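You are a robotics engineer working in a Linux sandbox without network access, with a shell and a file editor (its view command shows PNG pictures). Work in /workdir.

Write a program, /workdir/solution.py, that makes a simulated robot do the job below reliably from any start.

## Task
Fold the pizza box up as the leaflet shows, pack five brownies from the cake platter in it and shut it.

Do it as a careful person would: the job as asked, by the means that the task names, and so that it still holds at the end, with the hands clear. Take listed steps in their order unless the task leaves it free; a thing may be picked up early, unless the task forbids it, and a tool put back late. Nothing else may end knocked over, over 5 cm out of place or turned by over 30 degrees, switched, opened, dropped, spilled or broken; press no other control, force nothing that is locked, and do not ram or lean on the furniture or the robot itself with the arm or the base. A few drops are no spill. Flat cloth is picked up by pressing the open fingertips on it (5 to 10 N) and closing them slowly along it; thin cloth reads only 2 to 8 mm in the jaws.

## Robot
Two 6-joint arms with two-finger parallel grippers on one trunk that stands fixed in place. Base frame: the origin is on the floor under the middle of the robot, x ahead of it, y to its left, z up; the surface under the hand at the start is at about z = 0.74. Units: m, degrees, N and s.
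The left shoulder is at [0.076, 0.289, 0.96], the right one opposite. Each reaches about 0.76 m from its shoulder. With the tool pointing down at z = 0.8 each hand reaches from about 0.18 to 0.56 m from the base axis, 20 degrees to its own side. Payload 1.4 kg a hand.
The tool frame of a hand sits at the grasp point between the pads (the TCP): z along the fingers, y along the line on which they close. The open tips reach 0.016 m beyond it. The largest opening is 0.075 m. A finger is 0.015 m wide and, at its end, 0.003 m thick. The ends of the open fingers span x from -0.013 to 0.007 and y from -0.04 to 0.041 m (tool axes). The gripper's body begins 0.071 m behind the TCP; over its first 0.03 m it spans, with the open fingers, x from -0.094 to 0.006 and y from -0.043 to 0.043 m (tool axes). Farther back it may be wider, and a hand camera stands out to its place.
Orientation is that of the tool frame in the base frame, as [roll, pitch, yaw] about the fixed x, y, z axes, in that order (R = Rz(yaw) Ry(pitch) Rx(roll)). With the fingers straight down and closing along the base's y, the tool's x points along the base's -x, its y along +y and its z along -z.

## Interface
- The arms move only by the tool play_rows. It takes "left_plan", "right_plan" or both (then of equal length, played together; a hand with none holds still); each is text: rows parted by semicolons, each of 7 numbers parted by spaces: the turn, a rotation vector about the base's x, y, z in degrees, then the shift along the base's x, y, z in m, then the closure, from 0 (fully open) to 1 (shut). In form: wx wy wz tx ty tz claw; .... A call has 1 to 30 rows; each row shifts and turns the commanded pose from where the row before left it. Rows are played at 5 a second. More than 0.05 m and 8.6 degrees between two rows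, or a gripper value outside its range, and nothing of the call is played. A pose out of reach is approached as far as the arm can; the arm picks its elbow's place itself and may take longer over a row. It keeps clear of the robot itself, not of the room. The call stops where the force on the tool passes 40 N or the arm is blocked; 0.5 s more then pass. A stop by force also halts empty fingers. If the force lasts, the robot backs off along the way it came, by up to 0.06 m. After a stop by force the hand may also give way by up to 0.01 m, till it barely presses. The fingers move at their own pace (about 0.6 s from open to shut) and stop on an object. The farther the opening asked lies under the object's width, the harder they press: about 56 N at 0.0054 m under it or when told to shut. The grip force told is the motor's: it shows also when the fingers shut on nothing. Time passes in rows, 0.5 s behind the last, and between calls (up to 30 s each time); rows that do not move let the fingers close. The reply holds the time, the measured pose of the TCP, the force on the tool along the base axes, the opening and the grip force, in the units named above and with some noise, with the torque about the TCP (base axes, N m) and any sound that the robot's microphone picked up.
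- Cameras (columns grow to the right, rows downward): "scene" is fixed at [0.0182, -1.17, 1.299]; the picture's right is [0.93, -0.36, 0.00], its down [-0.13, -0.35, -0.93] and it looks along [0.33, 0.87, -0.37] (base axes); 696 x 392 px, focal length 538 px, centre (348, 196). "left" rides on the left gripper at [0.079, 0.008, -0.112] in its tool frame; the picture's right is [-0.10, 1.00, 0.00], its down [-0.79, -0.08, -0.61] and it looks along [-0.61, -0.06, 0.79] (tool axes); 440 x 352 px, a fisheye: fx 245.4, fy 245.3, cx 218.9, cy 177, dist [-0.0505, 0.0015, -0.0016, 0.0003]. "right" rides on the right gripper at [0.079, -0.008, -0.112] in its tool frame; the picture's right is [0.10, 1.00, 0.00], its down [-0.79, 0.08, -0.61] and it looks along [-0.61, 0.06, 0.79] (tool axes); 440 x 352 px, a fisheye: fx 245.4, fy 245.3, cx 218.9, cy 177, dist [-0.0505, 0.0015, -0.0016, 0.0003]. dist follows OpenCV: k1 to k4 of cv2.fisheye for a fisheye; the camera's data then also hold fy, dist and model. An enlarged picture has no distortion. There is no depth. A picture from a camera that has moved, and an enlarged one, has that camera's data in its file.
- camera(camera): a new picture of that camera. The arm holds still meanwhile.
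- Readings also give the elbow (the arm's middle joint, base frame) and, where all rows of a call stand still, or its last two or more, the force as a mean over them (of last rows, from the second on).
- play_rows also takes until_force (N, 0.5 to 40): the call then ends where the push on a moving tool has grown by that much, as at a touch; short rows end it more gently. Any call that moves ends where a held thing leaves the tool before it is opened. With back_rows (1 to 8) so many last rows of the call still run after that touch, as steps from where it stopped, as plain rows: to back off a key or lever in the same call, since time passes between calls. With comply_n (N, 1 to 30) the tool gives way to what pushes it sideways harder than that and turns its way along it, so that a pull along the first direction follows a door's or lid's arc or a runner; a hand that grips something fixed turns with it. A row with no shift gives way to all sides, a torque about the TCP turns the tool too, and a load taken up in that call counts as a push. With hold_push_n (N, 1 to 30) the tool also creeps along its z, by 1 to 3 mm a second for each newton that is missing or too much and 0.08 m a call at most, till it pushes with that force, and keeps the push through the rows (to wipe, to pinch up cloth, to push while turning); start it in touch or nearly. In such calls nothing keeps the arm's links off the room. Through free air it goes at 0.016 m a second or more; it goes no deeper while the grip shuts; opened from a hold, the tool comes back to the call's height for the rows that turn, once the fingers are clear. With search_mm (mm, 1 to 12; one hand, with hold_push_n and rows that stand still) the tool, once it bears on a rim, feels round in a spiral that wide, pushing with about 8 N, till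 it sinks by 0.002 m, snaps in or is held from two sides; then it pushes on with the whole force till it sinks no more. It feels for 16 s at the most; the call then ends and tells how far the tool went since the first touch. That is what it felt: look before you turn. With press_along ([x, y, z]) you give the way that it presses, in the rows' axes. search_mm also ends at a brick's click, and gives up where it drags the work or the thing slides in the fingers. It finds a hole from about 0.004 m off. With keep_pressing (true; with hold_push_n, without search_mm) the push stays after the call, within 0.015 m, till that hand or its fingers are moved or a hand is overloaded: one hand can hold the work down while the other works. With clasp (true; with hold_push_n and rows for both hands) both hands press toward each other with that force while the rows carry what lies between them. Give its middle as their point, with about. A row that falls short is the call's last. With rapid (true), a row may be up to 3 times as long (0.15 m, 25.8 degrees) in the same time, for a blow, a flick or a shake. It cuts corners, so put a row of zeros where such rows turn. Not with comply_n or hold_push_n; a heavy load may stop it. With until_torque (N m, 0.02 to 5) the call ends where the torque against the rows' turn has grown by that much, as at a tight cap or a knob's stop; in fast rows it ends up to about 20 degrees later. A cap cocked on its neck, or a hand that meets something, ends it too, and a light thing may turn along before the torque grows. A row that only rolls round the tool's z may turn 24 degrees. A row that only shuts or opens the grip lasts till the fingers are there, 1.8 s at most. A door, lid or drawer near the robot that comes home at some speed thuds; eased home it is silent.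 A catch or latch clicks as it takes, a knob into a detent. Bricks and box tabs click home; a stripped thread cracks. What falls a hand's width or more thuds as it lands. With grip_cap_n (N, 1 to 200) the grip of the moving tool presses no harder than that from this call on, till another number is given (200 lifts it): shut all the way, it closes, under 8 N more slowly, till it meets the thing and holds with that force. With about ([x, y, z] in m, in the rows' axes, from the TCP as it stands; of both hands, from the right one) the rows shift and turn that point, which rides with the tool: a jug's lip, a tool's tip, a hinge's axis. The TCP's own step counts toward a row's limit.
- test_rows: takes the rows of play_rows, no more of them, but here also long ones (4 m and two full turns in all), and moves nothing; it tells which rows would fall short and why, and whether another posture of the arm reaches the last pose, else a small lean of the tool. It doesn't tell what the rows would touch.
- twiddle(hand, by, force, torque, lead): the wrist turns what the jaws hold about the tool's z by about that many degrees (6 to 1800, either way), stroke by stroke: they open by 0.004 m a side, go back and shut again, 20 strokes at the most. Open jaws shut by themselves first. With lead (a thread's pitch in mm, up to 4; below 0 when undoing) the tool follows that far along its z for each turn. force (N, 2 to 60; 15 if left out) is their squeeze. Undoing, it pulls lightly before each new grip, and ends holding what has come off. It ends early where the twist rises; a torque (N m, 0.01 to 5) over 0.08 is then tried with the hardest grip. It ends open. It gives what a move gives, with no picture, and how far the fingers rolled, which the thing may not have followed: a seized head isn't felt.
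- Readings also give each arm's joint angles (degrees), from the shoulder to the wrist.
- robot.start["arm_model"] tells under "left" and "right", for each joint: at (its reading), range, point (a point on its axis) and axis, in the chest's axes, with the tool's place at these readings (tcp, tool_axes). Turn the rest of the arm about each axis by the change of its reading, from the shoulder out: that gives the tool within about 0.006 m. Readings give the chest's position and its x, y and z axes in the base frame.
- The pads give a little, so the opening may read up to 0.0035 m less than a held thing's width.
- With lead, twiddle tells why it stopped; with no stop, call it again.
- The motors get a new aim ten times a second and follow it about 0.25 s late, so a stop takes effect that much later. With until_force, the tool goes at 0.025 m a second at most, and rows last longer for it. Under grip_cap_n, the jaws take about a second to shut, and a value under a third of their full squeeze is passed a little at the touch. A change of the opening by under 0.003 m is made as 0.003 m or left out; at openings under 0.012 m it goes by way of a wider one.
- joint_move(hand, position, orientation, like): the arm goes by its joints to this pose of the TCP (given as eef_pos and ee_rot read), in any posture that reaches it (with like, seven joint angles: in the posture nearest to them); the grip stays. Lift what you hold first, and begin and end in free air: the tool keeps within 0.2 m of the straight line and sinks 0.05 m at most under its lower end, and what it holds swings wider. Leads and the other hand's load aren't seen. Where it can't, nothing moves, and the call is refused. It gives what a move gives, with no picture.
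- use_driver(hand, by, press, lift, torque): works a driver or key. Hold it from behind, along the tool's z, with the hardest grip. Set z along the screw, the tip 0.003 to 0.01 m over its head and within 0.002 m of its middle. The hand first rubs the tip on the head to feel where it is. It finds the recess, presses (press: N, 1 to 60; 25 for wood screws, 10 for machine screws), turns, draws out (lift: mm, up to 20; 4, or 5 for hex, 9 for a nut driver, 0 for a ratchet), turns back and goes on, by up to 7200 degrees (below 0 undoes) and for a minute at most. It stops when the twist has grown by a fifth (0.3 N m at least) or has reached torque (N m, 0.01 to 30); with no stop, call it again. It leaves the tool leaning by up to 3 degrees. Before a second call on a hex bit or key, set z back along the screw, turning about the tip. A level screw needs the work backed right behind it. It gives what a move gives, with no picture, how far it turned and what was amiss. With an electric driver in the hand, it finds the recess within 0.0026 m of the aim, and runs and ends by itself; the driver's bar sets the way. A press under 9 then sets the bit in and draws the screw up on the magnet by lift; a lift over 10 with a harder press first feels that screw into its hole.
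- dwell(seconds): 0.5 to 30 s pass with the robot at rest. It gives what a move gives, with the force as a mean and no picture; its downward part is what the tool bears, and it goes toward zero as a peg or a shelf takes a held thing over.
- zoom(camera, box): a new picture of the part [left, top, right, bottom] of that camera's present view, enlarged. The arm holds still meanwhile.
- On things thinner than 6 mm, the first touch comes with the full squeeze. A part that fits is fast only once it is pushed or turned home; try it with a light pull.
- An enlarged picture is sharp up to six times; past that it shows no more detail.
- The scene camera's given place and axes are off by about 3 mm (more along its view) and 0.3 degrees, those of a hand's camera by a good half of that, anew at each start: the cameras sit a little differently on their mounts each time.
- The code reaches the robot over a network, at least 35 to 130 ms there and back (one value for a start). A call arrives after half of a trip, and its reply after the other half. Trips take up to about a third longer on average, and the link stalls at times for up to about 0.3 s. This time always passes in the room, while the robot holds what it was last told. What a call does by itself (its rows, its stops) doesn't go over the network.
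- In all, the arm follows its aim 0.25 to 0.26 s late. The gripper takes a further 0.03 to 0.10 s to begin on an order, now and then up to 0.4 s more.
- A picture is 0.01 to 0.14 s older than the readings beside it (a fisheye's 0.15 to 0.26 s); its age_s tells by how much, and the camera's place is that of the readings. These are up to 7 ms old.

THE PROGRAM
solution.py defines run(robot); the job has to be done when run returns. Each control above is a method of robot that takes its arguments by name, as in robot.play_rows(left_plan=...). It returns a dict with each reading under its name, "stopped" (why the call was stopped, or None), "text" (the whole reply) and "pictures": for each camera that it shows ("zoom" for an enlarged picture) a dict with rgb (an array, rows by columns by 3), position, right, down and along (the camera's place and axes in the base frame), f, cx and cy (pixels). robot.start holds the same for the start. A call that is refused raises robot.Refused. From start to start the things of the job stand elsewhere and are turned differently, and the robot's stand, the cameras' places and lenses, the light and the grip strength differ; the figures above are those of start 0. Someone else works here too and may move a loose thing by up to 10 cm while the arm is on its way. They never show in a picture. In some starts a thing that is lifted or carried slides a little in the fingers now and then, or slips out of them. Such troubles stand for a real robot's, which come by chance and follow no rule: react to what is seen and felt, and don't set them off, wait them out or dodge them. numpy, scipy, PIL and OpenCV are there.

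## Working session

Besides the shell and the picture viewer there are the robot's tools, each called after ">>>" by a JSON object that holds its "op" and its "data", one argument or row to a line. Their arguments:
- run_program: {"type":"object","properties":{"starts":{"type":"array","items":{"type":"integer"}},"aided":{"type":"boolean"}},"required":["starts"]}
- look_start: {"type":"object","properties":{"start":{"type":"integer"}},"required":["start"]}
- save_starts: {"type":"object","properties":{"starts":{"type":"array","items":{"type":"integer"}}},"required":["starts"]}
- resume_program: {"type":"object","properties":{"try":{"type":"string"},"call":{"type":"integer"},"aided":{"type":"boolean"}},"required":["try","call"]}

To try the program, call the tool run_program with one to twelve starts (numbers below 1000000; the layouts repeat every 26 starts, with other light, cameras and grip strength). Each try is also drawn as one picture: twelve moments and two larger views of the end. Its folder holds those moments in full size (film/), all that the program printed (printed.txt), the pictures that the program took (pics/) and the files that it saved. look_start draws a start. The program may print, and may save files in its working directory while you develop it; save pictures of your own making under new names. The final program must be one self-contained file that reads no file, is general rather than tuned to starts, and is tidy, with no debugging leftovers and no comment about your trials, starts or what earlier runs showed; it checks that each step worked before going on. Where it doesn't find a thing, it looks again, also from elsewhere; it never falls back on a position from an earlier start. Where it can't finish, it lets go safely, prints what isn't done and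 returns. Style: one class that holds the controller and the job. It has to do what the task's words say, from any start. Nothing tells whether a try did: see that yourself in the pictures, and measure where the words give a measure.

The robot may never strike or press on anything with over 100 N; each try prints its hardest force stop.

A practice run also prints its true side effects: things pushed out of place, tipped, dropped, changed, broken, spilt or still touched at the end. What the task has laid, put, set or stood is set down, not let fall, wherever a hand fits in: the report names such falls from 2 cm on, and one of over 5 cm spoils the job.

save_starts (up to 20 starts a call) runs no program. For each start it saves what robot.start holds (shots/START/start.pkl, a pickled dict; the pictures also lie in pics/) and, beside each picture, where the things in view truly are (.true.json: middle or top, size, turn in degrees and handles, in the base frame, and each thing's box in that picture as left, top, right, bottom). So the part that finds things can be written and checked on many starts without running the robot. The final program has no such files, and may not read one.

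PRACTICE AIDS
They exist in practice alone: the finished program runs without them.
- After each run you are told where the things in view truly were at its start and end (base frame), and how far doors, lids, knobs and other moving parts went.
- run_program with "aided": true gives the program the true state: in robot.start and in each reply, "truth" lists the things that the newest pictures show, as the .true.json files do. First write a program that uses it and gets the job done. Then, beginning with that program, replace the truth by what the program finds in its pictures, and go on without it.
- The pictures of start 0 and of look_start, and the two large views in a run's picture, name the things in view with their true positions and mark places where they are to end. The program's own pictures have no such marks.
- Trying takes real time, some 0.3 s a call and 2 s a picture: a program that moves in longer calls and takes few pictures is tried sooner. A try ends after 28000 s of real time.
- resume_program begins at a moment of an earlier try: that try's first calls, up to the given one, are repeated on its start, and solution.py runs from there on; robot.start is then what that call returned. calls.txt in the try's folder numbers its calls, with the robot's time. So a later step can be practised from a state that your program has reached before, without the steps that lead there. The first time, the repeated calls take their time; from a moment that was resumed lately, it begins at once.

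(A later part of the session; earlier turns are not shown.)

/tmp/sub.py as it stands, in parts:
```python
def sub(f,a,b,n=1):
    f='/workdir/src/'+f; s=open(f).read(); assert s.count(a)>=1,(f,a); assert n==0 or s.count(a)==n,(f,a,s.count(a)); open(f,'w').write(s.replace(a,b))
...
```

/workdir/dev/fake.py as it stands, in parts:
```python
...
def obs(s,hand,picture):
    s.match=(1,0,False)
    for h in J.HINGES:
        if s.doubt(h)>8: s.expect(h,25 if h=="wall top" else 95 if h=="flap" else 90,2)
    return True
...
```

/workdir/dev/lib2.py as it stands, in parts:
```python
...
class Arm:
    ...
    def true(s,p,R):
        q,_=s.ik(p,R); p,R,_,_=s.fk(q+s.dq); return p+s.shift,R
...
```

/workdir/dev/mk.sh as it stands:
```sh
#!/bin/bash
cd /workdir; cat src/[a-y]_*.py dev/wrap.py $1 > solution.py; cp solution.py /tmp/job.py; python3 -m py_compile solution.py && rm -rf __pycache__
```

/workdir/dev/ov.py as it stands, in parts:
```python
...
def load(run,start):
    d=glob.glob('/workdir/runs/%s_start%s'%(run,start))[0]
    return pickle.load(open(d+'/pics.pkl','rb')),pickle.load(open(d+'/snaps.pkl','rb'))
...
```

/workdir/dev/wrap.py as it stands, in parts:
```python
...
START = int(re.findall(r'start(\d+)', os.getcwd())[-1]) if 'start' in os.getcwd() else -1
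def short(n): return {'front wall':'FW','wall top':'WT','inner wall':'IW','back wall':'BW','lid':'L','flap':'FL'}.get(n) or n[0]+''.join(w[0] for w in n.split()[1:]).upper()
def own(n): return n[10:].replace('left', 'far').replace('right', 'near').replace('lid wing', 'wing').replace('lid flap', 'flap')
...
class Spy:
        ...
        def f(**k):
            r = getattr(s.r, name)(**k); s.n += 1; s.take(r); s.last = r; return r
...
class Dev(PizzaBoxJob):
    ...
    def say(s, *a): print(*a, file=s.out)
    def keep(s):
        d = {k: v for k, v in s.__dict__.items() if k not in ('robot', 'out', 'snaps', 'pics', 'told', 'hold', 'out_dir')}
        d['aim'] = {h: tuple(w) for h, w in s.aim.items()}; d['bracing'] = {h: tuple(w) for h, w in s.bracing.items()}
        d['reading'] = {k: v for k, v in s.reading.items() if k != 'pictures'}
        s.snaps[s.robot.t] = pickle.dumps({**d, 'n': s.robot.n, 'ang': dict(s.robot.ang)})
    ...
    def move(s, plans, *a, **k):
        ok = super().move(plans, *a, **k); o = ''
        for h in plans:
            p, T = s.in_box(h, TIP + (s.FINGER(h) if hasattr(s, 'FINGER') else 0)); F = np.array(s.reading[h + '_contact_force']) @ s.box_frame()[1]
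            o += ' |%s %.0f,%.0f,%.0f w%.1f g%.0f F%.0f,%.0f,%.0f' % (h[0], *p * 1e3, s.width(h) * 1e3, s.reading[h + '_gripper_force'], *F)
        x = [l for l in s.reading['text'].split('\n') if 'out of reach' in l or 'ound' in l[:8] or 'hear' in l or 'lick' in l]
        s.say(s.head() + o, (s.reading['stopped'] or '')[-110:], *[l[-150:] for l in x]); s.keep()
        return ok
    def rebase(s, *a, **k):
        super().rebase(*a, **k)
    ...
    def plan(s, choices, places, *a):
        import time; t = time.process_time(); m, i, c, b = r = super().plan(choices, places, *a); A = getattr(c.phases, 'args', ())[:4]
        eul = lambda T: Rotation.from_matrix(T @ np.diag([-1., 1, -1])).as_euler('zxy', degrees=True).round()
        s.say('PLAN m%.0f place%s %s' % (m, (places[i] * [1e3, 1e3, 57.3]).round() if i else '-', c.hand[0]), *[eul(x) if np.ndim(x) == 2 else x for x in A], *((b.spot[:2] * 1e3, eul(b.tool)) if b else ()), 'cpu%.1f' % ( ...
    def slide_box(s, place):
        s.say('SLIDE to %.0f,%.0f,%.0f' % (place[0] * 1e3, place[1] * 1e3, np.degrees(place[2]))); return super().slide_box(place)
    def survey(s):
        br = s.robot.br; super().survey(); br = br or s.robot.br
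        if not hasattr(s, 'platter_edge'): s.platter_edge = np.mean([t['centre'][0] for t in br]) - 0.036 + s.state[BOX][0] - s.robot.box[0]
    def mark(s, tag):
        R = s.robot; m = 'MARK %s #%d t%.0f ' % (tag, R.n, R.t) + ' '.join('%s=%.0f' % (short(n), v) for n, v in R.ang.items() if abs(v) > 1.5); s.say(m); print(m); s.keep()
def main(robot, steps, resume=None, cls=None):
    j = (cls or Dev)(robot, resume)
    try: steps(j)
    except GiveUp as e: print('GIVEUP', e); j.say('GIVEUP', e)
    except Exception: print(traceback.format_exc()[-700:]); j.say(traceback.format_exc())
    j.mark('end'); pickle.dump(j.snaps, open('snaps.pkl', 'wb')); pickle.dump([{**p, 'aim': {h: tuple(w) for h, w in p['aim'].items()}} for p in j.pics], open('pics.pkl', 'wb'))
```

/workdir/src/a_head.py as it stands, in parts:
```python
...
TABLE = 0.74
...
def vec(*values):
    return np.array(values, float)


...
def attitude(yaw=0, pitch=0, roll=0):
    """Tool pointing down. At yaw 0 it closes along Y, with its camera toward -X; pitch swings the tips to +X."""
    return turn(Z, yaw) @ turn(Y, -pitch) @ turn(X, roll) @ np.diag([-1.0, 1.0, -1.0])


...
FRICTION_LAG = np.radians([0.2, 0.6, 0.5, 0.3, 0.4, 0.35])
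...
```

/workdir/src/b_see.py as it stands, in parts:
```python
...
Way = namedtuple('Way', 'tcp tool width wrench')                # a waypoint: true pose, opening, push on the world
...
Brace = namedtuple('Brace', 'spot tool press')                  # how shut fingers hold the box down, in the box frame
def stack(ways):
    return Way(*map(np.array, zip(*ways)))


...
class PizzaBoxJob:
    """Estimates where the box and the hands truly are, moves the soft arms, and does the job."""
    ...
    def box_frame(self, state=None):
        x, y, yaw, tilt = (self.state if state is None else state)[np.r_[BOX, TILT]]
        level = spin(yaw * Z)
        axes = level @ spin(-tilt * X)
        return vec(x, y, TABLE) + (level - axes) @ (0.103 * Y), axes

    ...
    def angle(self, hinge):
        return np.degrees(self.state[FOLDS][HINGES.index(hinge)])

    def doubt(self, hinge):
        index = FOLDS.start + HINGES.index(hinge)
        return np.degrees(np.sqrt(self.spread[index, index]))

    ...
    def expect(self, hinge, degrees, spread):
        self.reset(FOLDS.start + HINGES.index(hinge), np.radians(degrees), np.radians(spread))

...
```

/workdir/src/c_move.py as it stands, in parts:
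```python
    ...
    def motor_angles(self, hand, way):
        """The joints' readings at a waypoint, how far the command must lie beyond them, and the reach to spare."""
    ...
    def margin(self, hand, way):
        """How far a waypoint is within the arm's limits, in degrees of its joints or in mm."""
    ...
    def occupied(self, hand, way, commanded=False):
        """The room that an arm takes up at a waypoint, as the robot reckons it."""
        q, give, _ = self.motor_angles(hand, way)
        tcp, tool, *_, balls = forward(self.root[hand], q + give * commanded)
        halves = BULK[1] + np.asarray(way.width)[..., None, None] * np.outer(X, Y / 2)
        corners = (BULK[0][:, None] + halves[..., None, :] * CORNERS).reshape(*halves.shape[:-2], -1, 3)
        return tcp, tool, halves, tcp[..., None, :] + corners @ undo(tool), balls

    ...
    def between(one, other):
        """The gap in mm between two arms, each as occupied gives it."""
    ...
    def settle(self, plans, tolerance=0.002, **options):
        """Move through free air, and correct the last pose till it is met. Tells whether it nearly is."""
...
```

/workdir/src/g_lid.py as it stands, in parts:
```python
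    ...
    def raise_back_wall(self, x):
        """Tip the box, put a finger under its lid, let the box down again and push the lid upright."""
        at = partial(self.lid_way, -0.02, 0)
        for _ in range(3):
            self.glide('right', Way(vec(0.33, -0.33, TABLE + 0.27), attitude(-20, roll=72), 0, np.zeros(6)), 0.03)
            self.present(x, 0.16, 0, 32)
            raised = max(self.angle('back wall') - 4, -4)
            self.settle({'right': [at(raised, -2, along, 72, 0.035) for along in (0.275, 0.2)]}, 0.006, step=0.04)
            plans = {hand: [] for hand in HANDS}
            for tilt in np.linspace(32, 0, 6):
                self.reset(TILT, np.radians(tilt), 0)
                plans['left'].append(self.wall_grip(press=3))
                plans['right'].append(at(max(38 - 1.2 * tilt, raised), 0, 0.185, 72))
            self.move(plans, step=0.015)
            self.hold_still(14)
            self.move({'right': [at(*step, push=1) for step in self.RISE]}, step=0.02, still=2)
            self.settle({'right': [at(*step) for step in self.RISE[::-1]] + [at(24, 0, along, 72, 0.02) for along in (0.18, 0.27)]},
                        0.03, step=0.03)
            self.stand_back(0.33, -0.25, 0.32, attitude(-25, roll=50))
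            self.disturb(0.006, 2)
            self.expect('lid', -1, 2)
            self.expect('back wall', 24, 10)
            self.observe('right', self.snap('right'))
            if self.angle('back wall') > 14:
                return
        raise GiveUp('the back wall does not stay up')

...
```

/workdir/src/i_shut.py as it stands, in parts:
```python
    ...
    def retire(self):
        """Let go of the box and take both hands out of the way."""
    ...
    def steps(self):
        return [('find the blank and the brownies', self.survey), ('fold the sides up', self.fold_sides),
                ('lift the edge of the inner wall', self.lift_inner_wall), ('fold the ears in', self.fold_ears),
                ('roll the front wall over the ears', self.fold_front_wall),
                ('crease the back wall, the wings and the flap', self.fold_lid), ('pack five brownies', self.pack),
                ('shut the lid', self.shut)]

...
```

```bash
cd /workdir; cat src/h_*.py src/i_*.py src/z_*.py; cat dev/fake.py; cat dev/lg.sh dev/ov.py; cat /tmp/sub.py /tmp/t.py
```

```text
    # ------------------------------------------------------------ packing the brownies

    # Two columns of slots: X, the Y where a brownie comes down, and the Y that it is then moved up to.
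    SLOTS = [(x, *ys) for ys in ((-0.04, -0.058), (0.018, -0.005), (0.056, 0.048)) for x in (0.04, -0.04)]
    SNUG = 0.04                                            # the opening that holds a brownie with about 4 N

    def easiest(self, choices, clear=True, least=-np.inf):
        """The choice whose waypoints are best within reach and clear of the box, or None if none scores the least."""
        rim, best = self.obstacles()[0], (least, None)
        for choice in sorted(choices, key=lambda choice: choice.cost):
            if 12 - choice.cost > best[0]:
                ways = stack(choice.phases())
                margin = min(self.margin(choice.hand, ways).min(), self.leeway(ways, rim).min() if clear else np.inf)
                best = max(best, (min(margin, 12, 3 * margin) - choice.cost, choice), key=lambda entry: entry[0])
        return best[1]

    @staticmethod
    def astride(spot, heading, pitch, short, width, up=0.0):
        """The jaws are astride of a brownie that stands on spot, their tips so far short of its middle."""
        tool = attitude(heading, pitch)
        tip = spot + (up + 0.001 + 0.007 * sin(pitch)) * Z - short * turn(Z, heading)[:, 0]
        return Way(tip - tool @ TIP, tool, width, np.zeros(6))

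    def pick_ways(self, heading, pitch, short, spot):
        """Waypoints to look at a brownie from higher up and from close by, to stand astride of it and to lift it."""
        at = partial(self.astride, spot, heading, pitch, short)
        return [at(0.07, 0.11), at(0.07, 0.04), at(0.07), at(self.SNUG, 0.075)]

    def place_ways(self, heading, pitch, short, slot):
        """Waypoints to bring a brownie over a slot, down, up to its neighbour, to let go and to come away."""
        origin, axes = self.box_frame()
        down, home = (origin + axes @ vec(slot[0], y, CARD) for y in slot[1:])
        return [self.astride(spot, heading + np.degrees(self.state[BOX][2]), pitch, short, width, up) for spot, width, up in (
            (down, 0.047, 0.075), (down, 0.047, 0.003), (home, 0.047, 0.002), (home, 0.047, -0.001), (home, 0.062, 0), (home, 0.062, 0.08))]

    def spot_brownie(self, hand, near, reach):
        """Look for the brownie that is nearest to a spot: its spot and yaw, and how its spot shifts with its height."""
        picture = self.snap(hand)
        found = self.find_brownies(hand, picture, near[2] - TABLE, near[:2], vec(reach, reach))
        found = found[(found[:, 3] > 0.6) & ~self.is_packed(found)]
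        if not len(found):
            return None
        x, y, yaw, _ = found[np.linalg.norm(found[:, :2] - near[:2], axis=1).argmin()]
        ray = self.eye(hand, picture, self.state)[0] - vec(x, y, near[2] + BROWNIE[2])
        return vec(x, y, near[2]), yaw, ray / ray[2]

    def pick(self, spot, yaw):
        """Lift the brownie that is near a spot. Tells which hand holds it and how, or None."""
        for _ in range(3):
            turns = (0,) if spot[0] > self.platter_edge else (0, 90, -90)
            choice = self.easiest([
                Choice(0.12 * pitch + 0.4 * abs(skew) + 500 * short + 0.01 * abs(quarter), hand,
                       partial(self.pick_ways, yaw + quarter + skew, pitch, short, spot))
                for hand, quarter, skew, pitch, short in product(HANDS, turns, (0, 7, -7, 14, -14), range(8, 57, 6), (0, 0.009))], least=-30)
            if not choice:
                return None
            hand, grip = choice.hand, choice.phases.args[:3]
            self.park(OTHER[hand])
            self.glide(hand, choice.phases()[0], 0.01)
            first = self.spot_brownie(hand, spot, 0.12)
            if not first:
                return None
            planned, (spot, yaw, slope) = vec(*spot[:2], yaw / 400), first
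            if np.abs(planned - [*spot[:2], yaw / 400]).max() > 0.03:
                continue
            self.settle({hand: self.pick_ways(*grip, spot)[1:2]}, 0.004)
            second = self.spot_brownie(hand, spot, 0.04)
            if not second or np.linalg.norm(second[0] - spot) > 0.015:
                continue
            parallax = second[2] - slope
            spot = second[0] + second[2] * np.clip(parallax @ (spot - second[0]) / (parallax @ parallax + 0.1), -0.008, 0.008)
            _, close, around, up = self.pick_ways(*grip, spot)
            self.settle({hand: [close]}, 0.003)
            self.move({hand: [around]}, step=0.015, still=1)
            self.move({hand: [around._replace(width=self.SNUG)]}, step=0.1, still=4, grip_cap_n=5)
            if self.holds(hand):
                self.move({hand: [up]}, step=0.02)
                if self.holds(hand):
                    return hand, *grip[1:]
                self.move({hand: [around._replace(width=self.SNUG, tcp=around.tcp + 0.024 * Z)]}, step=0.02)
            self.move({hand: [self.aim[hand]._replace(width=around.width), up._replace(width=around.width)]})
        return None

    def holds(self, hand):
        return self.reading[hand + '_gripper_force'] > 1.2 and self.width(hand) > 0.03

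    def carry(self, hand, way):
        """Take what the hand holds to a waypoint, as low as the box lets it."""
        start, rim = self.aim[hand], self.obstacles()[0]
        tools = spin(np.linspace(0, 1, 12)[:, None] * rotvec_of(way.tool @ start.tool.T)) @ start.tool
        for height in np.arange(0, 0.13, 0.02):
            if self.leeway(Way(np.linspace(start.tcp, way.tcp, 12) + height * Z, tools, 0.06, None), rim).min() > 18:
                break
        self.settle({hand: [lifted(start, height), lifted(way, height), way][:3 if height else 2]}, 0.003)

    def place(self, hand, picked, short, slot):
        """Set the brownie that a hand holds, picked at some pitch, down in a slot."""
        choice = self.easiest([Choice(0.2 * abs(pitch - picked) + 0.1 * pitch, hand, partial(self.place_ways, heading, pitch, short, slot))
                               for heading, pitch in product((90, -90), range(0, 46, 5))])
        self.carry(hand, choice.phases()[0]._replace(width=self.SNUG))
        self.observe(hand, self.snap(hand))
        *ways, released, away = choice.phases()
        above, down, *home = (way._replace(width=self.SNUG) for way in ways)
        if self.holds(hand):
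            self.settle({hand: [above]}, 0.003)
            self.move({hand: [down]}, step=0.02, still=1)
            self.move({hand: home}, step=0.01, still=1)
            self.move({hand: [released]}, step=0.1, still=2)
        self.move({hand: [away]})
        self.disturb(0.002, 0.5)

    def on_floor(self, brownies):
        """Where brownies (rows that begin with x, y) are in the box frame."""
        origin, axes = self.box_frame()
        return (brownies[:, :2] - origin[:2]) @ axes[:2, :2]

    def is_packed(self, brownies):
        """Which brownies lie in one of the box's columns, clear of where the lid's wings and flap go."""
        across, along = self.on_floor(brownies).T
        return (np.abs(np.abs(across) - 0.042) < 0.02) & (np.abs(along + 0.008) < 0.069)

    def look_in(self, hand):
        """The brownies that are seen in the box."""
        choice = self.easiest([Choice(0.1 * pitch + 2 * np.linalg.norm(rotvec_of(attitude(heading) @ self.aim[hand].tool.T)), hand,
                                      lambda tool=attitude(heading, pitch): [self.way(NONE, tool, OPEN, 0.21 * Z)])
                               for heading, pitch in product((90, 45, 0, -45, -90), (0, 10, 20, 30))])
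        self.glide(hand, choice.phases()[0])
        found = self.find_brownies(hand, self.look(hand), CARD, self.state[BOX][:2], vec(0.11, 0.11))
        return found[np.abs(self.on_floor(found)).max(1) < 0.085]

    def note_brownies(self, hand, picture):
        """Add the brownies that a picture shows outside the box's columns to those that are known."""
        for brownie in self.find_brownies(hand, picture, PLATTER, vec(0.48, 0), vec(0.3, 0.42)):
            if brownie[3] > 0.6 and not self.is_packed(brownie[None])[0]:
                self.loose = [known for known in self.loose if np.linalg.norm(known[:2] - brownie[:2]) > 0.042] + [brownie]

    def seek_brownies(self):
        """Look over the platter and the table with both hands."""
        self.loose = []
        for hand in HANDS:
            self.park(OTHER[hand])
            for x, pitch in ((min(self.platter_edge - 0.17, 0.48), 35), (0.33, 0)):
                self.overhead(hand, x, 0.1, 0.24, -10, pitch)
                self.note_brownies(hand, self.snap(hand))

    def pack(self):
        """Bring brownies into the box till five are seen in it."""
        inside, self.loose = np.zeros((0, 4)), []
        for _ in range(12):
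            taken = self.on_floor(inside)
            free = [slot for slot in self.SLOTS if np.all(np.any(np.abs(taken - slot[:2]) > (0.062, 0.046), 1))]
            astray = inside[~self.is_packed(inside)]
            if not self.loose and not len(astray):
                self.seek_brownies()
            self.loose.sort(key=lambda brownie: -brownie[1])
            if not free or not (self.loose or len(astray)):
                break
            x, y, yaw, _ = astray[0] if len(astray) else self.loose.pop()
            held = self.pick(vec(x, y, TABLE + (PLATTER if x > self.platter_edge else 0.002)), yaw)
            if held:
                self.place(*held, free[0])
            inside = self.look_in(held[0] if held else 'left' if y > 0 else 'right')
            if len(inside) >= 5 and self.is_packed(inside).all():
                return
        if len(inside) < 5:
            raise GiveUp('only %d brownies are in the box' % len(inside))

    # ------------------------------------------------------------ shutting the lid

    def shut_phases(self, across, pitch, raised=88):
        """Waypoints to get under the lid, to stand it up, to ease off, to lead the wings and then the flap in,
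        to press the lid down near its front edge and to come away."""
        rest, at = self.angle('back wall'), partial(self.lid_way, across, pitch)
        return [[at(rest, 0, 0.27, 72, 0.03), at(rest, 0, 0.165, 72, 0.022)],
                [at(*step, push=1) for step in ((rest + 8, 0, 0.165, 72), *self.RISE)],
                [at(90, 9, 0.14, 64, push=0.5)],
                [at(*step, push=2) for step in ((92, 28, 0.13, 58), (92, 42, 0.12, 50), (92, 55, 0.11, 40))],
                [at(*step, push=3) for step in ((raised + 2, 66, 0.105, 32), (raised, 76, 0.1, 27))]
                + [at(raised, 90, 0.1, 22, push=push) for push in (4, 8)],
                [at(90, 90, 0.1, 20, push=2), at(90, 90, 0.1, 18, 0.012), at(90, 90, 0.165, 12, 0.014)]
                + [at(90, 90, 0.165, 12, push=push) for push in (0, 5, 12)],
                [at(90, 90, 0.165, 12, off) for off in (0.004, 0.03, 0.12)]]

    def backstop(self, *steps):
        """Move the shut fingers of the left hand in front of the front wall, by steps of y and z in mm."""
        self.settle({'left': [self.wall_way(0, y, z, 35, 0) for y, z in steps]}, 0.004, step=0.02)

    def lower_lid(self):
        """Push the lid over with the right hand, while the left one keeps the box from tipping and sliding."""
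        choice = self.easiest([Choice(60 * abs(across) + 0.1 * pitch, 'right', partial(self.lid_path, across, pitch))
                               for across, pitch in product((0, 0.025, 0.05, -0.03, -0.06), (0, 12, 24))], False)
        self.park('right')
        self.take_box(28, 0.03)
        self.hold_still(12, 28)
        under, rise, ease, wings, _, press, away = self.shut_phases(*choice.phases.args)
        self.glide('right', lifted(under[0], 0.12))
        self.settle({'right': under}, 0.005)
        self.move({'right': rise + ease}, step=0.016, still=1)
        self.leave_box(28, 0.03)
        self.backstop((125, 70), (112, 27))
        self.move({'left': [self.wall_way(0, 106, 27, 35, 0)]}, step=0.01)
        for raised in (88, 82, 76):
            self.move({'right': wings}, step=0.012, still=1)
            flap = self.shut_phases(*choice.phases.args, raised)[4]
            self.move({'right': flap}, step=0.01, still=4)
            if self.in_box('right', TIP)[0][2] < 0.066:
                break
            self.move({'right': flap[1::-1]}, step=0.014)
            wings = wings[-1:]
        self.backstop((135, 50), (230, 150))
        self.move({'right': press}, step=0.014, still=3)
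        self.settle({'right': away}, 0.03, step=0.012)
        self.disturb(0.008, 3)

    def lid_path(self, across, pitch):
        return [way for phase in self.shut_phases(across, pitch) for way in (phase[0], phase[-1])]

    def shut(self):
        self.lower_lid()
        self.park('right')
        for hinge in ('back wall', 'far wing', 'near wing', 'flap'):
            self.expect(hinge, 90, 3)
        self.inspect({'lid': (80, 14)})
        if self.angle('back wall') + self.angle('lid') < 171:
            raise GiveUp('the lid does not stay shut')

    # ------------------------------------------------------------ the whole job

    def retire(self):
        """Let go of the box and take both hands out of the way."""
        self.move({'right': [self.aim['right']._replace(width=OPEN, wrench=np.zeros(6))]} if self.holding else
                  {hand: [self.aim[hand]] for hand in HANDS}, still=1, grip_cap_n=200)
        if self.holding:
            self.settle({'right': [lifted(self.aim['right'], 0.05)]}, 0.03)
            self.park('right')
            self.reset(TILT, 0, 0)
            self.leave_box()
        self.let_go()
        for hand in HANDS:
            self.park(hand)

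    def steps(self):
        return [('find the blank and the brownies', self.survey), ('fold the sides up', self.fold_sides),
                ('lift the edge of the inner wall', self.lift_inner_wall), ('fold the ears in', self.fold_ears),
                ('roll the front wall over the ears', self.fold_front_wall),
                ('crease the back wall, the wings and the flap', self.fold_lid), ('pack five brownies', self.pack),
                ('shut the lid', self.shut)]

    def run(self):
        steps = self.steps()
        try:
            while steps:
                steps[0][1]()
                del steps[0]
        except (GiveUp, self.robot.Refused) as trouble:
            print('Stopped: %s. Not done: %s.' % (trouble, '; '.join(name for name, _ in steps)))
        self.retire()


def run(robot):
    PizzaBoxJob(robot).run()
# offline dry run: kinematics only, pictures are skipped.  fake.py START [RUN CALL]
import sys,os,pickle,glob,json,time,numpy as np
os.makedirs('/tmp/dry',exist_ok=True); os.chdir('/tmp/dry'); sys.path.insert(0,'/tmp')
import job as J
from scipy.spatial.transform import Rotation as R
class Fake:
    Refused=RuntimeError
    def __init__(s,n,run=None,call=None):
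        s.start=pickle.load(open('/workdir/shots/%d/start.pkl'%(n%26),'rb')); s.t=0; J.START=n
        s.start['truth']=json.load(open(glob.glob('/workdir/shots/%d/**/*scene*.true.json'%(n%26),recursive=True)[0]))['things']
        if run:
            S=pickle.load(open('/workdir/runs/%s_start%d/snaps.pkl'%(run,n),'rb'))
            s.t,d=min(((t,pickle.loads(v)) for t,v in S.items()),key=lambda p:abs(p[1]['n']-int(call)))
            s.start.update(d['reading']); s.start['time_s']=s.t; s.start['truth']=[]
        s.r=dict(s.start)
    def play_rows(s,left_plan=None,right_plan=None,rapid=False,**k):
        r=dict(s.r); r['text']=''; r['stopped']=None
        for h,p in(('left',left_plan),('right',right_plan)):
            if not p: continue
            rows=np.array([[float(v) for v in x.split()] for x in p.split(';')]); assert len(rows)<=30
            P=np.array(r[h+'_eef_pos']); M=R.from_euler('xyz',r[h+'_ee_rot'],degrees=True)
            for x in rows:
                assert np.linalg.norm(x[:3])<=8.6*(3 if rapid else 1) and np.linalg.norm(x[3:6])<=0.05*(3 if rapid else 1)
                P=P+x[3:6]; M=R.from_rotvec(np.radians(x[:3]))*M
            r[h+'_eef_pos']=P; r[h+'_ee_rot']=M.as_euler('xyz',degrees=True); r[h+'_grip_width']=0.075*(1-rows[-1,6]); n=len(rows)
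        s.t+=n*0.2+0.6; r['time_s']=s.t; r.pop('truth',None); s.r=r; return r
    def camera(s,camera): return {'pictures':{camera:s.start['pictures'][camera]}}
    def zoom(s,camera,box): return {'pictures':{'zoom':s.start['pictures'][camera]}}
    def dwell(s,seconds): return s.r
def obs(s,hand,picture):
    s.match=(1,0,False)
    for h in J.HINGES:
        if s.doubt(h)>8: s.expect(h,25 if h=="wall top" else 95 if h=="flap" else 90,2)
    return True
J.PizzaBoxJob.observe=obs; J.PizzaBoxJob.learn_fingertips=lambda *a:None
J.FRICTION_LAG[:]=0
_sw=J.PizzaBoxJob.sweep
J.PizzaBoxJob.sweep=lambda s,*a:(_sw(s,*a),146)[1]
LOOSE=[[0.55,y,0,0.9] for y in (-0.15,-0.07,0.005,0.08,0.16)]; PACK=[]
def fb(s,hand,picture,height,near,reach):
    A=np.array(LOOSE+PACK).reshape(-1,4); return A[np.all(np.abs(A[:,:2]-near)<=reach,1)]
J.PizzaBoxJob.find_brownies=fb; J.PizzaBoxJob.holds=lambda s,h:True
if hasattr(J.PizzaBoxJob,'place'):
    _p=J.Dev.place
    def pl(s,hand,a,b,slot):
        LOOSE.pop(int(np.argmin([abs(l[1]-s.aim[hand].tcp[1]) for l in LOOSE]))); _p(s,hand,a,b,slot); o,ax=s.box_frame(); PACK.append([*(o+ax@[slot[0],slot[2],0])[:2],0,0.9])
    J.Dev.place=pl
if __name__=='__main__':
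    t=time.process_time(); J.run(Fake(int(sys.argv[1]),*sys.argv[2:])); print('cpu',time.process_time()-t)
#!/bin/bash
# lg.sh RUN START FROM TO [regex]: compact log
awk -v a=$3 -v b=$4 '/^#[0-9]+ /{n=substr($1,2)+0} n>=a&&n<=b' /workdir/runs/$1_start$2/log.txt | grep -E "${5:-.}" | sed -E 's/ g[0-9]{2} / /g; s/ g0 / /g; s/ w0.0//g; s/ w7[45]\.[0-9]//g; s/(left|right) hand out of reach.*(would meet the|joint) ([a-z0-9]+).*short by ([0-9.]+) m.*/OOR \3 \4/; s/ t[0-9]+ / /; s/:[0-9]+//; s/ cpu.*//; s/[a-zA-Z]+~-?[01]\(-?[012]\)±[0-9]+ ?//g; s/ +/ /g' | cut -c1-${W:-150}
# ov.py RUN START CALL[,CALL..] [cols] [scale]: re-run observe on the logged pictures and draw the outline -> /tmp/a.png
import sys,pickle,glob; sys.path.insert(0,'/tmp')
from job import *
def load(run,start):
    d=glob.glob('/workdir/runs/%s_start%s'%(run,start))[0]
    return pickle.load(open(d+'/pics.pkl','rb')),pickle.load(open(d+'/snaps.pkl','rb'))
def mk(p,S):
    j=PizzaBoxJob.__new__(PizzaBoxJob); j.__dict__.update(pickle.loads(S[max(S)]))
    j.state,j.spread,j.reading,j.sighted=p['state'].copy(),p['spread'].copy(),p['reading'],set(p['sighted']); j.aim={h:Way(*w) for h,w in p['aim'].items()}
    pad(j); return j
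def draw(j,p,k=1.5,text=''):
    im=cv2.resize(p['pic']['rgb'],None,fx=k,fy=k); place,axes=j.eye_in_box(p['hand'],p['pic'],j.state)
    _,pt,_,_,bare=outline_from(fold_blank(j.state[FOLDS]),place)
    for q,b in zip(project(p['pic'],(pt-place)@axes),bare): cv2.circle(im,tuple(np.round((q+.5)*k).astype(int).tolist()),1,(255,0,0) if b else (0,0,255),-1)
    cv2.putText(im,text,(4,14),0,0.5,(0,255,0),1); return im
def sheet(ims,cols):
    ims=ims+[ims[0]*0]*(-len(ims)%cols); cv2.imwrite('/tmp/a.png',np.vstack([np.hstack(ims[i:i+cols]) for i in range(0,len(ims),cols)])[...,::-1])
if __name__=='__main__':
    P,S=load(*sys.argv[1:3]); ims=[]
    for n in map(int,sys.argv[3].split(',')):
        p=min(P,key=lambda p:abs(p['n']-n)); j=mk(p,S); ok=j.observe(p['hand'],p['pic']); ims.append(draw(j,p,float(sys.argv[5]) if len(sys.argv)>5 else 1.2,'%d %s'%(p['n'],ok)))
    sheet(ims,int(sys.argv[4]) if len(sys.argv)>4 else 3)
def sub(f,a,b,n=1):
    f='/workdir/src/'+f; s=open(f).read(); assert s.count(a)>=1,(f,a); assert n==0 or s.count(a)==n,(f,a,s.count(a)); open(f,'w').write(s.replace(a,b))
def cut(f,a,b,new):
    "replace from the start of a up to the start of b (None = end)"
    f='/workdir/src/'+f; s=open(f).read(); i=s.index(a); k=len(s) if b is None else s.index(b,i+1); open(f,'w').write(s[:i]+new+s[k:])
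import sys,pickle,glob; sys.path.insert(0,'/tmp'); sys.path.insert(0,'/workdir/dev')
from job import *
def at_call(run,start,call):
    S=pickle.load(open(glob.glob('/workdir/runs/%s_start%s'%(run,start))[0]+'/snaps.pkl','rb'))
    d=min((pickle.loads(v) for v in S.values()),key=lambda d:abs(d['n']-call))
    j=PizzaBoxJob.__new__(PizzaBoxJob); j.__dict__.update(d); j.aim={h:Way(*w) for h,w in d['aim'].items()}; j.bracing={h:Brace(*w) for h,w in d['bracing'].items()}; pad(j); return j
```

```bash
cd /workdir; cat > /tmp/p.py <<'EOF'
s=open('/workdir/dev/wrap.py').read()
s=s.replace("m, i, c, b = r = super().plan(choices, places, *a)","sc, m, i, c, b = r = super().plan(choices, places, *a)")
s=s.replace("s.say('PLAN m%.0f place%s %s' % (m,","s.say('PLAN s%.0f m%.0f place%s %s' % (sc, m,")
i=s.index("    def survey(s):"); k=s.index("    def mark(s")
s=s[:i]+'''    def settle(s, plans, tolerance=0.002, **k):
        ok = super().settle(plans, tolerance, **k)
        if not ok: s.say('MISS', *['%s %.0f' % (h[0], 1e3 * np.linalg.norm(s.aim[h].tcp - w[-1].tcp)) for h, w in plans.items()])
        return ok
    def go(s, last=99):
        s.stage = getattr(s, 'stage', 0)
        for name, step in s.steps()[s.stage:last]:
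            step(); s.stage += 1; s.mark('stage%d' % s.stage)
            if s.stage == 1: s.say('EDGES table %.3f platter %.3f loose' % (s.table_edge, s.platter_edge), np.array(s.loose) * [1e3, 1e3, 1, 10])
            pickle.dump(s.snaps, open('snaps.pkl', 'wb'))
'''+s[k:]
s=s.replace("""    except Exception: print(traceback.format_exc()[-700:]); j.say(traceback.format_exc())
""","""    except Exception: print(traceback.format_exc()[-700:]); j.say(traceback.format_exc())
    if retire:
        try: j.mark('stop'); j.retire()
        except Exception: print(traceback.format_exc()[-700:]); j.say(traceback.format_exc())
""")
s=s.replace("def main(robot, steps, resume=None, cls=None):","def main(robot, steps, resume=None, cls=None, retire=False):")
s=s.replace("s.say(m); print(m); s.keep()","s.say(m); print(m if tag in ('stop', 'end') else ' '.join(m.split()[1:4]), end='; '); s.keep()")
s=s.replace("'fold_side', ","")
open('/workdir/dev/wrap.py','w').write(s)

s=open('/workdir/dev/fake.py').read()
i=s.index("def obs("); k=s.index("if __name__")
s=s[:i]+'''def obs(s,hand,picture):
    s.match=(1,0,False); s.sighted.add(hand)
    for h in J.HINGES:
        if s.doubt(h)>8: s.expect(h,{'wall top':45,'front wall':22,'flap':95,'back wall':24,'lid':88}.get(h, (78 if s.angle(h)>30 else 20) if 'side' in h else 85 if s.angle(h)>30 else -15),2)
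    return True
P=J.PizzaBoxJob
P.observe=obs; P.learn_fingertips=lambda *a:None
J.FRICTION_LAG[:]=0
_pi=P.pinch; P.pinch=lambda s,*a:(_pi(s,*a),True)[1]
P.holds_wall=lambda s:True
P.layers=lambda s:2 if any(f.name=='squeeze' for f in J.traceback.extract_stack()) else 1
_lo=P.lock
def lo(s): s.clicks=2; return _lo(s)
P.lock=lo
T=json.load(open(glob.glob('/workdir/shots/%d/**/*scene*.true.json'%(int(sys.argv[1])%26),recursive=True)[0]))['things']
LOOSE=[[*t['centre'][:2],(t['yaw']+45)%90-45,0.9] for t in T if t['name']=='brownie']; PACK=[]
def fb(s,hand,picture,height,near,reach):
    A=np.array(LOOSE+PACK).reshape(-1,4); return A[np.all(np.abs(A[:,:2]-near)<=reach,1)]
P.find_brownies=fb; P.holds=lambda s,h:True
_pk=P.pick
def pk(s,spot,yaw): s.last=spot; return _pk(s,spot,yaw)
P.pick=pk
_p=P.place
def pl(s,hand,a,b,slot):
    LOOSE.pop(int(np.argmin([abs(l[1]-s.last[1]) for l in LOOSE]))); _p(s,hand,a,b,slot); o,ax=s.box_frame(); PACK.append([*(o+ax@[slot[0],slot[2],0])[:2],0,0.9])
P.place=pl
'''+s[k:]
s=s.replace("os.makedirs('/tmp/dry',exist_ok=True); os.chdir('/tmp/dry')","D='/tmp/dry/'+sys.argv[1]; os.makedirs(D,exist_ok=True); os.chdir(D)")
open('/workdir/dev/fake.py','w').write(s)
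EOF
python3 /tmp/p.py
cat > /tmp/e.py <<'EOF'
def run(robot): main(robot, lambda j: j.go(), retire=True)
EOF
dev/mk.sh /tmp/e.py; time python3 dev/fake.py 1
```

```text
stage1 #14 t18; stage2 #55 t84; stage3 #70 t107; stage4 #124 t186; stage5 #180 t279; stage6 #247 t422; stage7 #343 t541; stage8 #363 t589; MARK stop #363 t589 ; MARK end #365 t591 ; cpu 22.163317169
real	0m23.190s
user	0m22.343s
sys	0m0.793s
```

```bash
cd /workdir; grep -E "PLAN|SLIDE|MARK|EDGES|MISS|GIVE" /tmp/dry/1/log.txt | cut -c1-150; (python3 dev/fake.py 6 & python3 dev/fake.py 13; wait; python3 dev/fake.py 4 & python3 dev/fake.py 20; wait)
```

```text
MARK stage1 #14 t18 
EDGES table 0.194 platter 0.529 loose [[ 565.    5.   -1.    9.]
PLAN s7 m15 place- r far side -0.075 [90.  0.  0.] 6 [-60.  50.] [ 45. -30.  -0.] cpu3.2
PLAN s-49 m-13 place- r near side 0 [90.  0.  0.] 6 [60. 50.] [ 90. -18.   0.] cpu2.2
PLAN s-3 m9 place[383. 100.  -7.] l near side 0.075 [90.  0.  0.] 6 [ 20. -50.] [0. 0. 0.] cpu6.8
SLIDE to 383,100,-7
PLAN s6 m9 place- l near side 0.075 [90.  0.  0.] 6 [ 20. -50.] [0. 0. 0.] cpu1.6
MARK stage2 #55 t84 
PLAN s14 m14 place- l inner wall -0.022 [0. 0. 0.] cpu0.0
MARK stage3 #70 t107 
PLAN s7 m11 place- r far back ear [ 0.1 -0.1  0. ] [-60.   0. -15.] 155 [ 0. 70.] [0. 0. 0.] cpu0.3
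PLAN s7 m11 place- r near back ear [-0.1 -0.1  0. ] [0. 0. 0.] 155 [ 0. 70.] [0. 0. 0.] cpu0.3
PLAN s-37 m-12 place- l far front ear [0.1 0.1 0. ] [30.  0.  0.] 155 [  0. -40.] [0. 0. 0.] cpu0.3
PLAN s5 m13 place[371. 100.   0.] l far front ear [0.1 0.1 0. ] [30.  0.  0.] 155 [-30. -70.] [0. 0. 0.] cpu0.5
SLIDE to 371,100,0
PLAN s11 m13 place- l far front ear [0.1 0.1 0. ] [30.  0.  0.] 155 [-30. -70.] [0. 0. 0.] cpu0.3
PLAN s-1 m2 place- l near front ear [-0.1  0.1  0. ] [-60.   0.   0.] 155 [  0. -70.] [0. 0. 0.] cpu0.2
PLAN s-0 m16 place[395. 100.  -7.] l near front ear [-0.1  0.1  0. ] [-60.   0. -15.] 155 [  0. -70.] [0. 0. 0.] cpu0.7
SLIDE to 395,100,-7
PLAN s10 m15 place- l near front ear [-0.1  0.1  0. ] [-60.   0.   0.] 155 [  0. -70.] [ 0. 18.  0.] cpu0.3
MARK stage4 #124 t186 
PLAN s-46 m-15 place- l far side [0.1 0.1 0. ] [45.  0.  0.] 98 [  0. -70.] [0. 0. 0.] cpu0.2
PLAN s2 m11 place[371. 100.   0.] l far side [0.1 0.1 0. ] [90.  0.  0.] 98 [  0. -40.] [  0.   0. -18.] cpu0.5
SLIDE to 371,100,0
PLAN s8 m11 place- l far side [0.1 0.1 0. ] [90.  0.  0.] 98 [  0. -40.] [  0.   0. -18.] cpu0.2
PLAN s11 m18 place- l near side [-0.1  0.1  0. ] [0. 0. 0.] 98 [  0. -40.] [0. 0. 0.] cpu0.1
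PLAN s10 m17 place- l [-30. -50.] [-45.   0.   0.] cpu0.1
PLAN s13 m17 place- l [-30. -50.] [-45.   0.   0.] cpu0.0
PLAN s4 m4 place- l -0.016 cpu0.0
PLAN s4 m4 place- l -0.016 cpu0.0
MARK stage5 #180 t279 
MARK stage6 #247 t422 
MARK stage7 #343 t541 
MARK stage8 #363 t589 
MARK stop #363 t589 
MARK end #365 t591 
stage1 #14 t16; stage2 #63 t95; stage3 #78 t118; stage4 #120 t184; stage5 #169 t271; stage6 #236 t414; stage7 #332 t534; stage8 #352 t581; MARK stop #352 t581 ; MARK end #354 t584 ; cpu 28.626740144
stage1 #14 t17; stage2 #63 t93; stage3 #86 t126; stage4 #152 t221; stage5 #215 t322; stage6 #282 t464; stage7 #378 t583; stage8 #398 t631; MARK stop #398 t631 ; MARK end #400 t633 ; cpu 43.111693765
stage1 #14 t17; stage2 #55 t81; stage3 #70 t104; stage4 #108 t163; stage5 #156 t245; stage6 #223 t388; stage7 #319 t506; stage8 #339 t554; MARK stop #339 t554 ; MARK end #341 t556 ; cpu 23.147786171
stage1 #14 t17; stage2 #63 t93; stage3 #86 t127; stage4 #128 t192; stage5 #177 t278; stage6 #244 t422; stage7 #340 t541; stage8 #360 t589; MARK stop #360 t589 ; MARK end #362 t591 ; cpu 24.453237127999998
```

```bash
cd /workdir; cat > /tmp/p.py <<'EOF'
s=open('/workdir/dev/wrap.py').read()
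s=s.replace("""        ok = super().move(plans, *a, **k); o = ''
""","""        ok = super().move(plans, *a, **k); o = ''
        if START_DRY:
            for h, w in plans.items():
                m = s.margin(h, stack(w))
                if m.min() < 2: o += ' MARG%s%.0f@%d/%d' % (h[0], m.min(), m.argmin(), len(m))
            g = s.between(s.occupied('left', s.aim['left'], True), s.occupied('right', s.aim['right'], True))
            if g < 5: o += ' GAP%.0f' % g
""")
s=s.replace("def short(n)","START_DRY = '/dry' in os.getcwd()\ndef short(n)")
open('/workdir/dev/wrap.py','w').write(s)
EOF
python3 /tmp/p.py; dev/mk.sh /tmp/e.py; (python3 dev/fake.py 6 & python3 dev/fake.py 13; wait; python3 dev/fake.py 1 & python3 dev/fake.py 4; wait) >/dev/null; for n in 1 4 6 13; do echo == $n; grep -E "MARG|GAP|MARK stage|MISS" /tmp/dry/$n/log.txt | sed -E 's/ \|.*(MARG|GAP)/ \1/; s/ \|.*//; s/ t[0-9]+//' | tr '\n' ';'; echo; done
```

```text
== 1
MARK stage1 #14 ;MARK stage2 #55 ;MARK stage3 #70 ;MARK stage4 #124 ;MARK stage5 #180 ;#200 raise_bac:1435  MARGr-11@0/1;MARK stage6 #247 ;#293 pick:1538  MARGl-3@0/2;MARK stage7 #343 ;#350 lower_lid:1675  MARGr-1@0/1;#362 inspect:1132  MARGl-12@0/3;MARK stage8 #363 ;
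== 4
MARK stage1 #14 ;#45 slide_box:985  MARGl-11@2/3;#50 brace:927  MARGr-8@0/2;#51 brace:928  MARGr2@0/7;#56 pinch:1020  MARGl-0@5/6;#57 pinch:1021  MARGl-1@2/5;#60 sweep:1046  MARGr-2@17/20;#61 sweep:1047  MARGr2@2/5;MARK stage2 #63 ;MARK stage3 #86 ;MARK stage4 #128 ;MARK stage5 #177 ;#188 squeeze:1408  MARGr-3@6/7;#189 squeeze:1409  MARGr-4@0/1;#197 raise_bac:1435  MARGr-11@0/1;MARK stage6 #244 ;MARK stage7 #340 ;#357 lower_lid:1691  MARGr2@2/3;#359 inspect:1132  MARGl-14@0/3;MARK stage8 #360 ;
== 6
MARK stage1 #14 ;#53 pinch:1019  MARGr-3@0/1;#54 pinch:1019  MARGr-7@4/7;#59 sweep:1045  MARGr2@1/2;#60 sweep:1046  MARGr2@0/20;MARK stage2 #63 ;#70 slide_box:985  MARGl-6@0/3;MARK stage3 #86 ;MARK stage4 #152 ;MARK stage5 #215 ;#235 raise_bac:1435  MARGr-11@0/1;#242 raise_bac:1447  MARGr1@4/6;MARK stage6 #282 ;#327 pick:1538  MARGr-8@0/2;#345 pick:1538  MARGl0@0/2;MARK stage7 #378 ;#385 lower_lid:1675  MARGr-1@0/1;#397 inspect:1132  MARGl-12@0/3;MARK stage8 #398 ;
== 13
MARK stage1 #14 ;#45 slide_box:985  MARGl1@2/3 MARGr-11@2/3;#60 sweep:1046  MARGr1@17/20;MARK stage2 #63 ;MARK stage3 #78 ;MARK stage4 #120 ;MARK stage5 #169 ;#180 squeeze:1408  MARGr1@6/7;#181 squeeze:1409  MARGr0@0/1;#189 raise_bac:1435  MARGr-11@0/1;MARK stage6 #236 ;#255 carry:1573  MARGr-8@1/3;#262 look_in:1606  MARGr-8@0/2;#298 pick:1538  MARGr-8@0/2;MARK stage7 #332 ;#339 lower_lid:1675  MARGr-0@0/1;#351 inspect:1132  MARGl-19@0/3;MARK stage8 #352 ;
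```

```bash
cd /workdir; cat > /tmp/q.py <<'EOF'
exec(open('/tmp/t.py').read())
S=pickle.load(open('/tmp/dry/1/snaps.pkl','rb'))
def at(call):
    d=min((pickle.loads(v) for v in S.values()),key=lambda d:abs(d['n']-call))
    j=PizzaBoxJob.__new__(PizzaBoxJob); j.__dict__.update(d); j.aim={h:Way(*w) for h,w in d['aim'].items()}; j.bracing={h:Brace(*w) for h,w in d['bracing'].items()}; return j
j=at(199)
for p in ((0.33,-0.33,0.27),(0.33,-0.28,0.27),(0.33,-0.25,0.3),(0.36,-0.33,0.26),(0.38,-0.3,0.25),(0.4,-0.33,0.25),(0.36,-0.3,0.2)):
  for a in ((-20,72),(-25,60),(0,72),(-35,72)):
    w=Way(vec(p[0],p[1],TABLE+p[2]),attitude(a[0],roll=a[1]),0,np.zeros(6))
    print(p,a,round(j.margin('right',w)),np.degrees(j.motor_angles('right',w)[0]))
EOF
python3 /tmp/q.py; awk '/^#(19[6-9]|20[0-9]|21[0-4]) /' /tmp/dry/1/log.txt | cut -c1-140
```

```text
(0.33, -0.33, 0.27) (-20, 72) -11 [-37.   25.3  97.5  99.1 -65.5 -44.6]
(0.33, -0.33, 0.27) (-25, 60) 6 [-35.7  13.7 102.1  82.  -58.3 -20.7]
(0.33, -0.33, 0.27) (0, 72) -31 [-30.9  38.6  80.1 118.9 -54.7 -62.7]
(0.33, -0.33, 0.27) (-35, 72) 15 [-40.6  10.6 113.5  72.8 -71.2 -17.7]
(0.33, -0.28, 0.27) (-20, 72) 6 [-29.2  15.4 108.4  82.3 -69.9 -27.6]
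(0.33, -0.28, 0.27) (-25, 60) 21 [-27.4   4.3 112.4  67.5 -59.9  -4.8]
(0.33, -0.28, 0.27) (0, 72) -22 [-23.7  32.   89.3 109.8 -60.5 -54.9]
(0.33, -0.28, 0.27) (-35, 72) 16 [-32.   -3.  127.4  46.5 -71.8   9.5]
(0.33, -0.25, 0.3) (-20, 72) 14 [-23.8   6.7 110.5  74.5 -71.6 -12.2]
(0.33, -0.25, 0.3) (-25, 60) 24 [-21.7  -2.2 112.2  64.4 -59.8   6.6]
(0.33, -0.25, 0.3) (0, 72) -21 [-19.   26.5  89.4 109.2 -64.1 -48.1]
(0.33, -0.25, 0.3) (-35, 72) 18 [-25.9 -12.7 130.1  36.7 -69.9  27.3]
(0.36, -0.33, 0.26) (-20, 72) -7 [-34.   29.7  92.2  94.7 -67.3 -38.9]
(0.36, -0.33, 0.26) (-25, 60) 11 [-32.7  18.1  98.4  76.5 -59.1 -15.1]
(0.36, -0.33, 0.26) (0, 72) -32 [-28.7  45.   71.  119.8 -56.6 -60.5]
(0.36, -0.33, 0.26) (-35, 72) 16 [-37.   13.2 112.1  60.9 -71.9  -6.4]
(0.38, -0.3, 0.25) (-20, 72) 8 [-28.   27.1  96.6  79.6 -70.3 -24.6]
(0.38, -0.3, 0.25) (-25, 60) 24 [-26.5  16.3 102.7  63.6 -60.   -3. ]
(0.38, -0.3, 0.25) (0, 72) -26 [-23.5  45.5  71.3 114.  -60.7 -54.6]
(0.38, -0.3, 0.25) (-35, 72) 17 [-30.3   8.9 120.2  36.6 -71.4  15. ]
(0.4, -0.33, 0.25) (-20, 72) -2 [-30.6  35.7  83.9  90.  -69.2 -31.2]
(0.4, -0.33, 0.25) (-25, 60) 17 [-29.3  24.4  91.8  71.3 -59.7  -8.6]
(0.4, -0.33, 0.25) (0, 72) -36 [-26.1  55.   54.8 123.8 -58.7 -57.8]
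(0.4, -0.33, 0.25) (-35, 72) 16 [-32.9  17.4 109.   47.2 -71.9   6.7]
(0.36, -0.3, 0.2) (-20, 72) 16 [-29.7  29.5 106.   71.8 -69.6 -28.9]
(0.36, -0.3, 0.2) (-25, 60) 28 [-28.1  17.4 113.6  54.4 -59.9  -6.2]
(0.36, -0.3, 0.2) (0, 72) -15 [-24.7  45.7  83.4 103.1 -59.8 -56.1]
(0.36, -0.3, 0.2) (-35, 72) 16 [-32.2  12.8 128.3  30.5 -71.8   8.9]
#196 t307 squeeze:1407  |r -104,-114,23 w75.0 g0 F1,-1,0 
#197 t311 squeeze:1408  |r -94,-94,23 w8.0 g0 F1,-1,0 
#198 t312 squeeze:1409  |r -95,-94,23 w0.0 g0 F1,-1,0 
#199 t315 squeeze:1411  |r -68,-94,94 w75.0 g0 F1,-1,0 
#200 t317 raise_bac:1435  MARGr-11@0/1 |r -19,-396,265 w0.0 g0 F1,-1,0 
#201 t320 present:1362  |l -16,94,24 w0.0 g0 F0,0,-0 
#202 t321 hold_stil:1353  |l -17,98,13 w0.0 g0 F0,0,-0 
#203 t323 raise_bac:1438  |r -20,-347,-61 w0.0 g0 F1,-1,-0 
#204 t326 raise_bac:1444  |l -17,98,13 w0.0 g0 F0,-0,-0 |r -20,-290,144 w0.0 g0 F1,-1,0 
#205 t327 hold_stil:1353  |l -23,117,-1 w0.0 g0 F0,-0,-0 
#206 t331 raise_bac:1446  |r -22,-58,182 w0.0 g0 F1,-1,0 
#207 t336 raise_bac:1447  |r -20,-404,111 w0.0 g0 F1,-1,0 
#208 t337 stand_bac:1375  |r -19,-399,310 w75.0 g0 F1,-1,0 
#209 t337 raise_bac:1453  SEE r ok 1.00 0  est 355,160,0.0 FW~90(-0)±4 WT~90(-0)±4 IW~90(0)±4 BW~24(-0)±2 fS~89(0)±4 fFE~89(-0)±4 fBE~94(0)±
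#210 t340 present:1362  |l -16,96,25 w0.0 g0 F0,0,-0 
#211 t341 hold_stil:1353  |l -17,96,10 w0.0 g0 F0,0,-0 
#212 t343 peer:1379  |r 159,-344,149 w75.0 g0 F1,-1,0 
#213 t343 peer:1380  SEE r ok 1.00 0  est 355,300,-22.0 FW~90(-0)±4 WT~90(-0)±4 IW~90(0)±4 BW~24(-0)±2 fS~89(0)±4 fFE~89(-0)±4 fBE~94(0)±5 n
#214 t345 twist:1387  |r 125,-288,82 w65.0 g0 F1,-1,0 
```

```bash
cd /workdir; cat > /tmp/p.py <<'EOF'
exec(open('/tmp/sub.py').read())
sub('g_lid.py',"Way(vec(0.33, -0.33, TABLE + 0.27), attitude(-20, roll=72), 0","Way(vec(0.36, -0.33, TABLE + 0.26), attitude(-35, roll=72), 0")
EOF
python3 /tmp/p.py; dev/mk.sh /tmp/e.py; python3 dev/fake.py 20; echo; grep -c MARG /tmp/dry/20/log.txt
```

```text
stage1 #14 t17; stage2 #55 t81; stage3 #70 t104; stage4 #108 t163; stage5 #156 t245; stage6 #223 t388; stage7 #319 t506; stage8 #339 t554; MARK stop #339 t554 ; MARK end #341 t556 ; cpu 24.963356525

2
```

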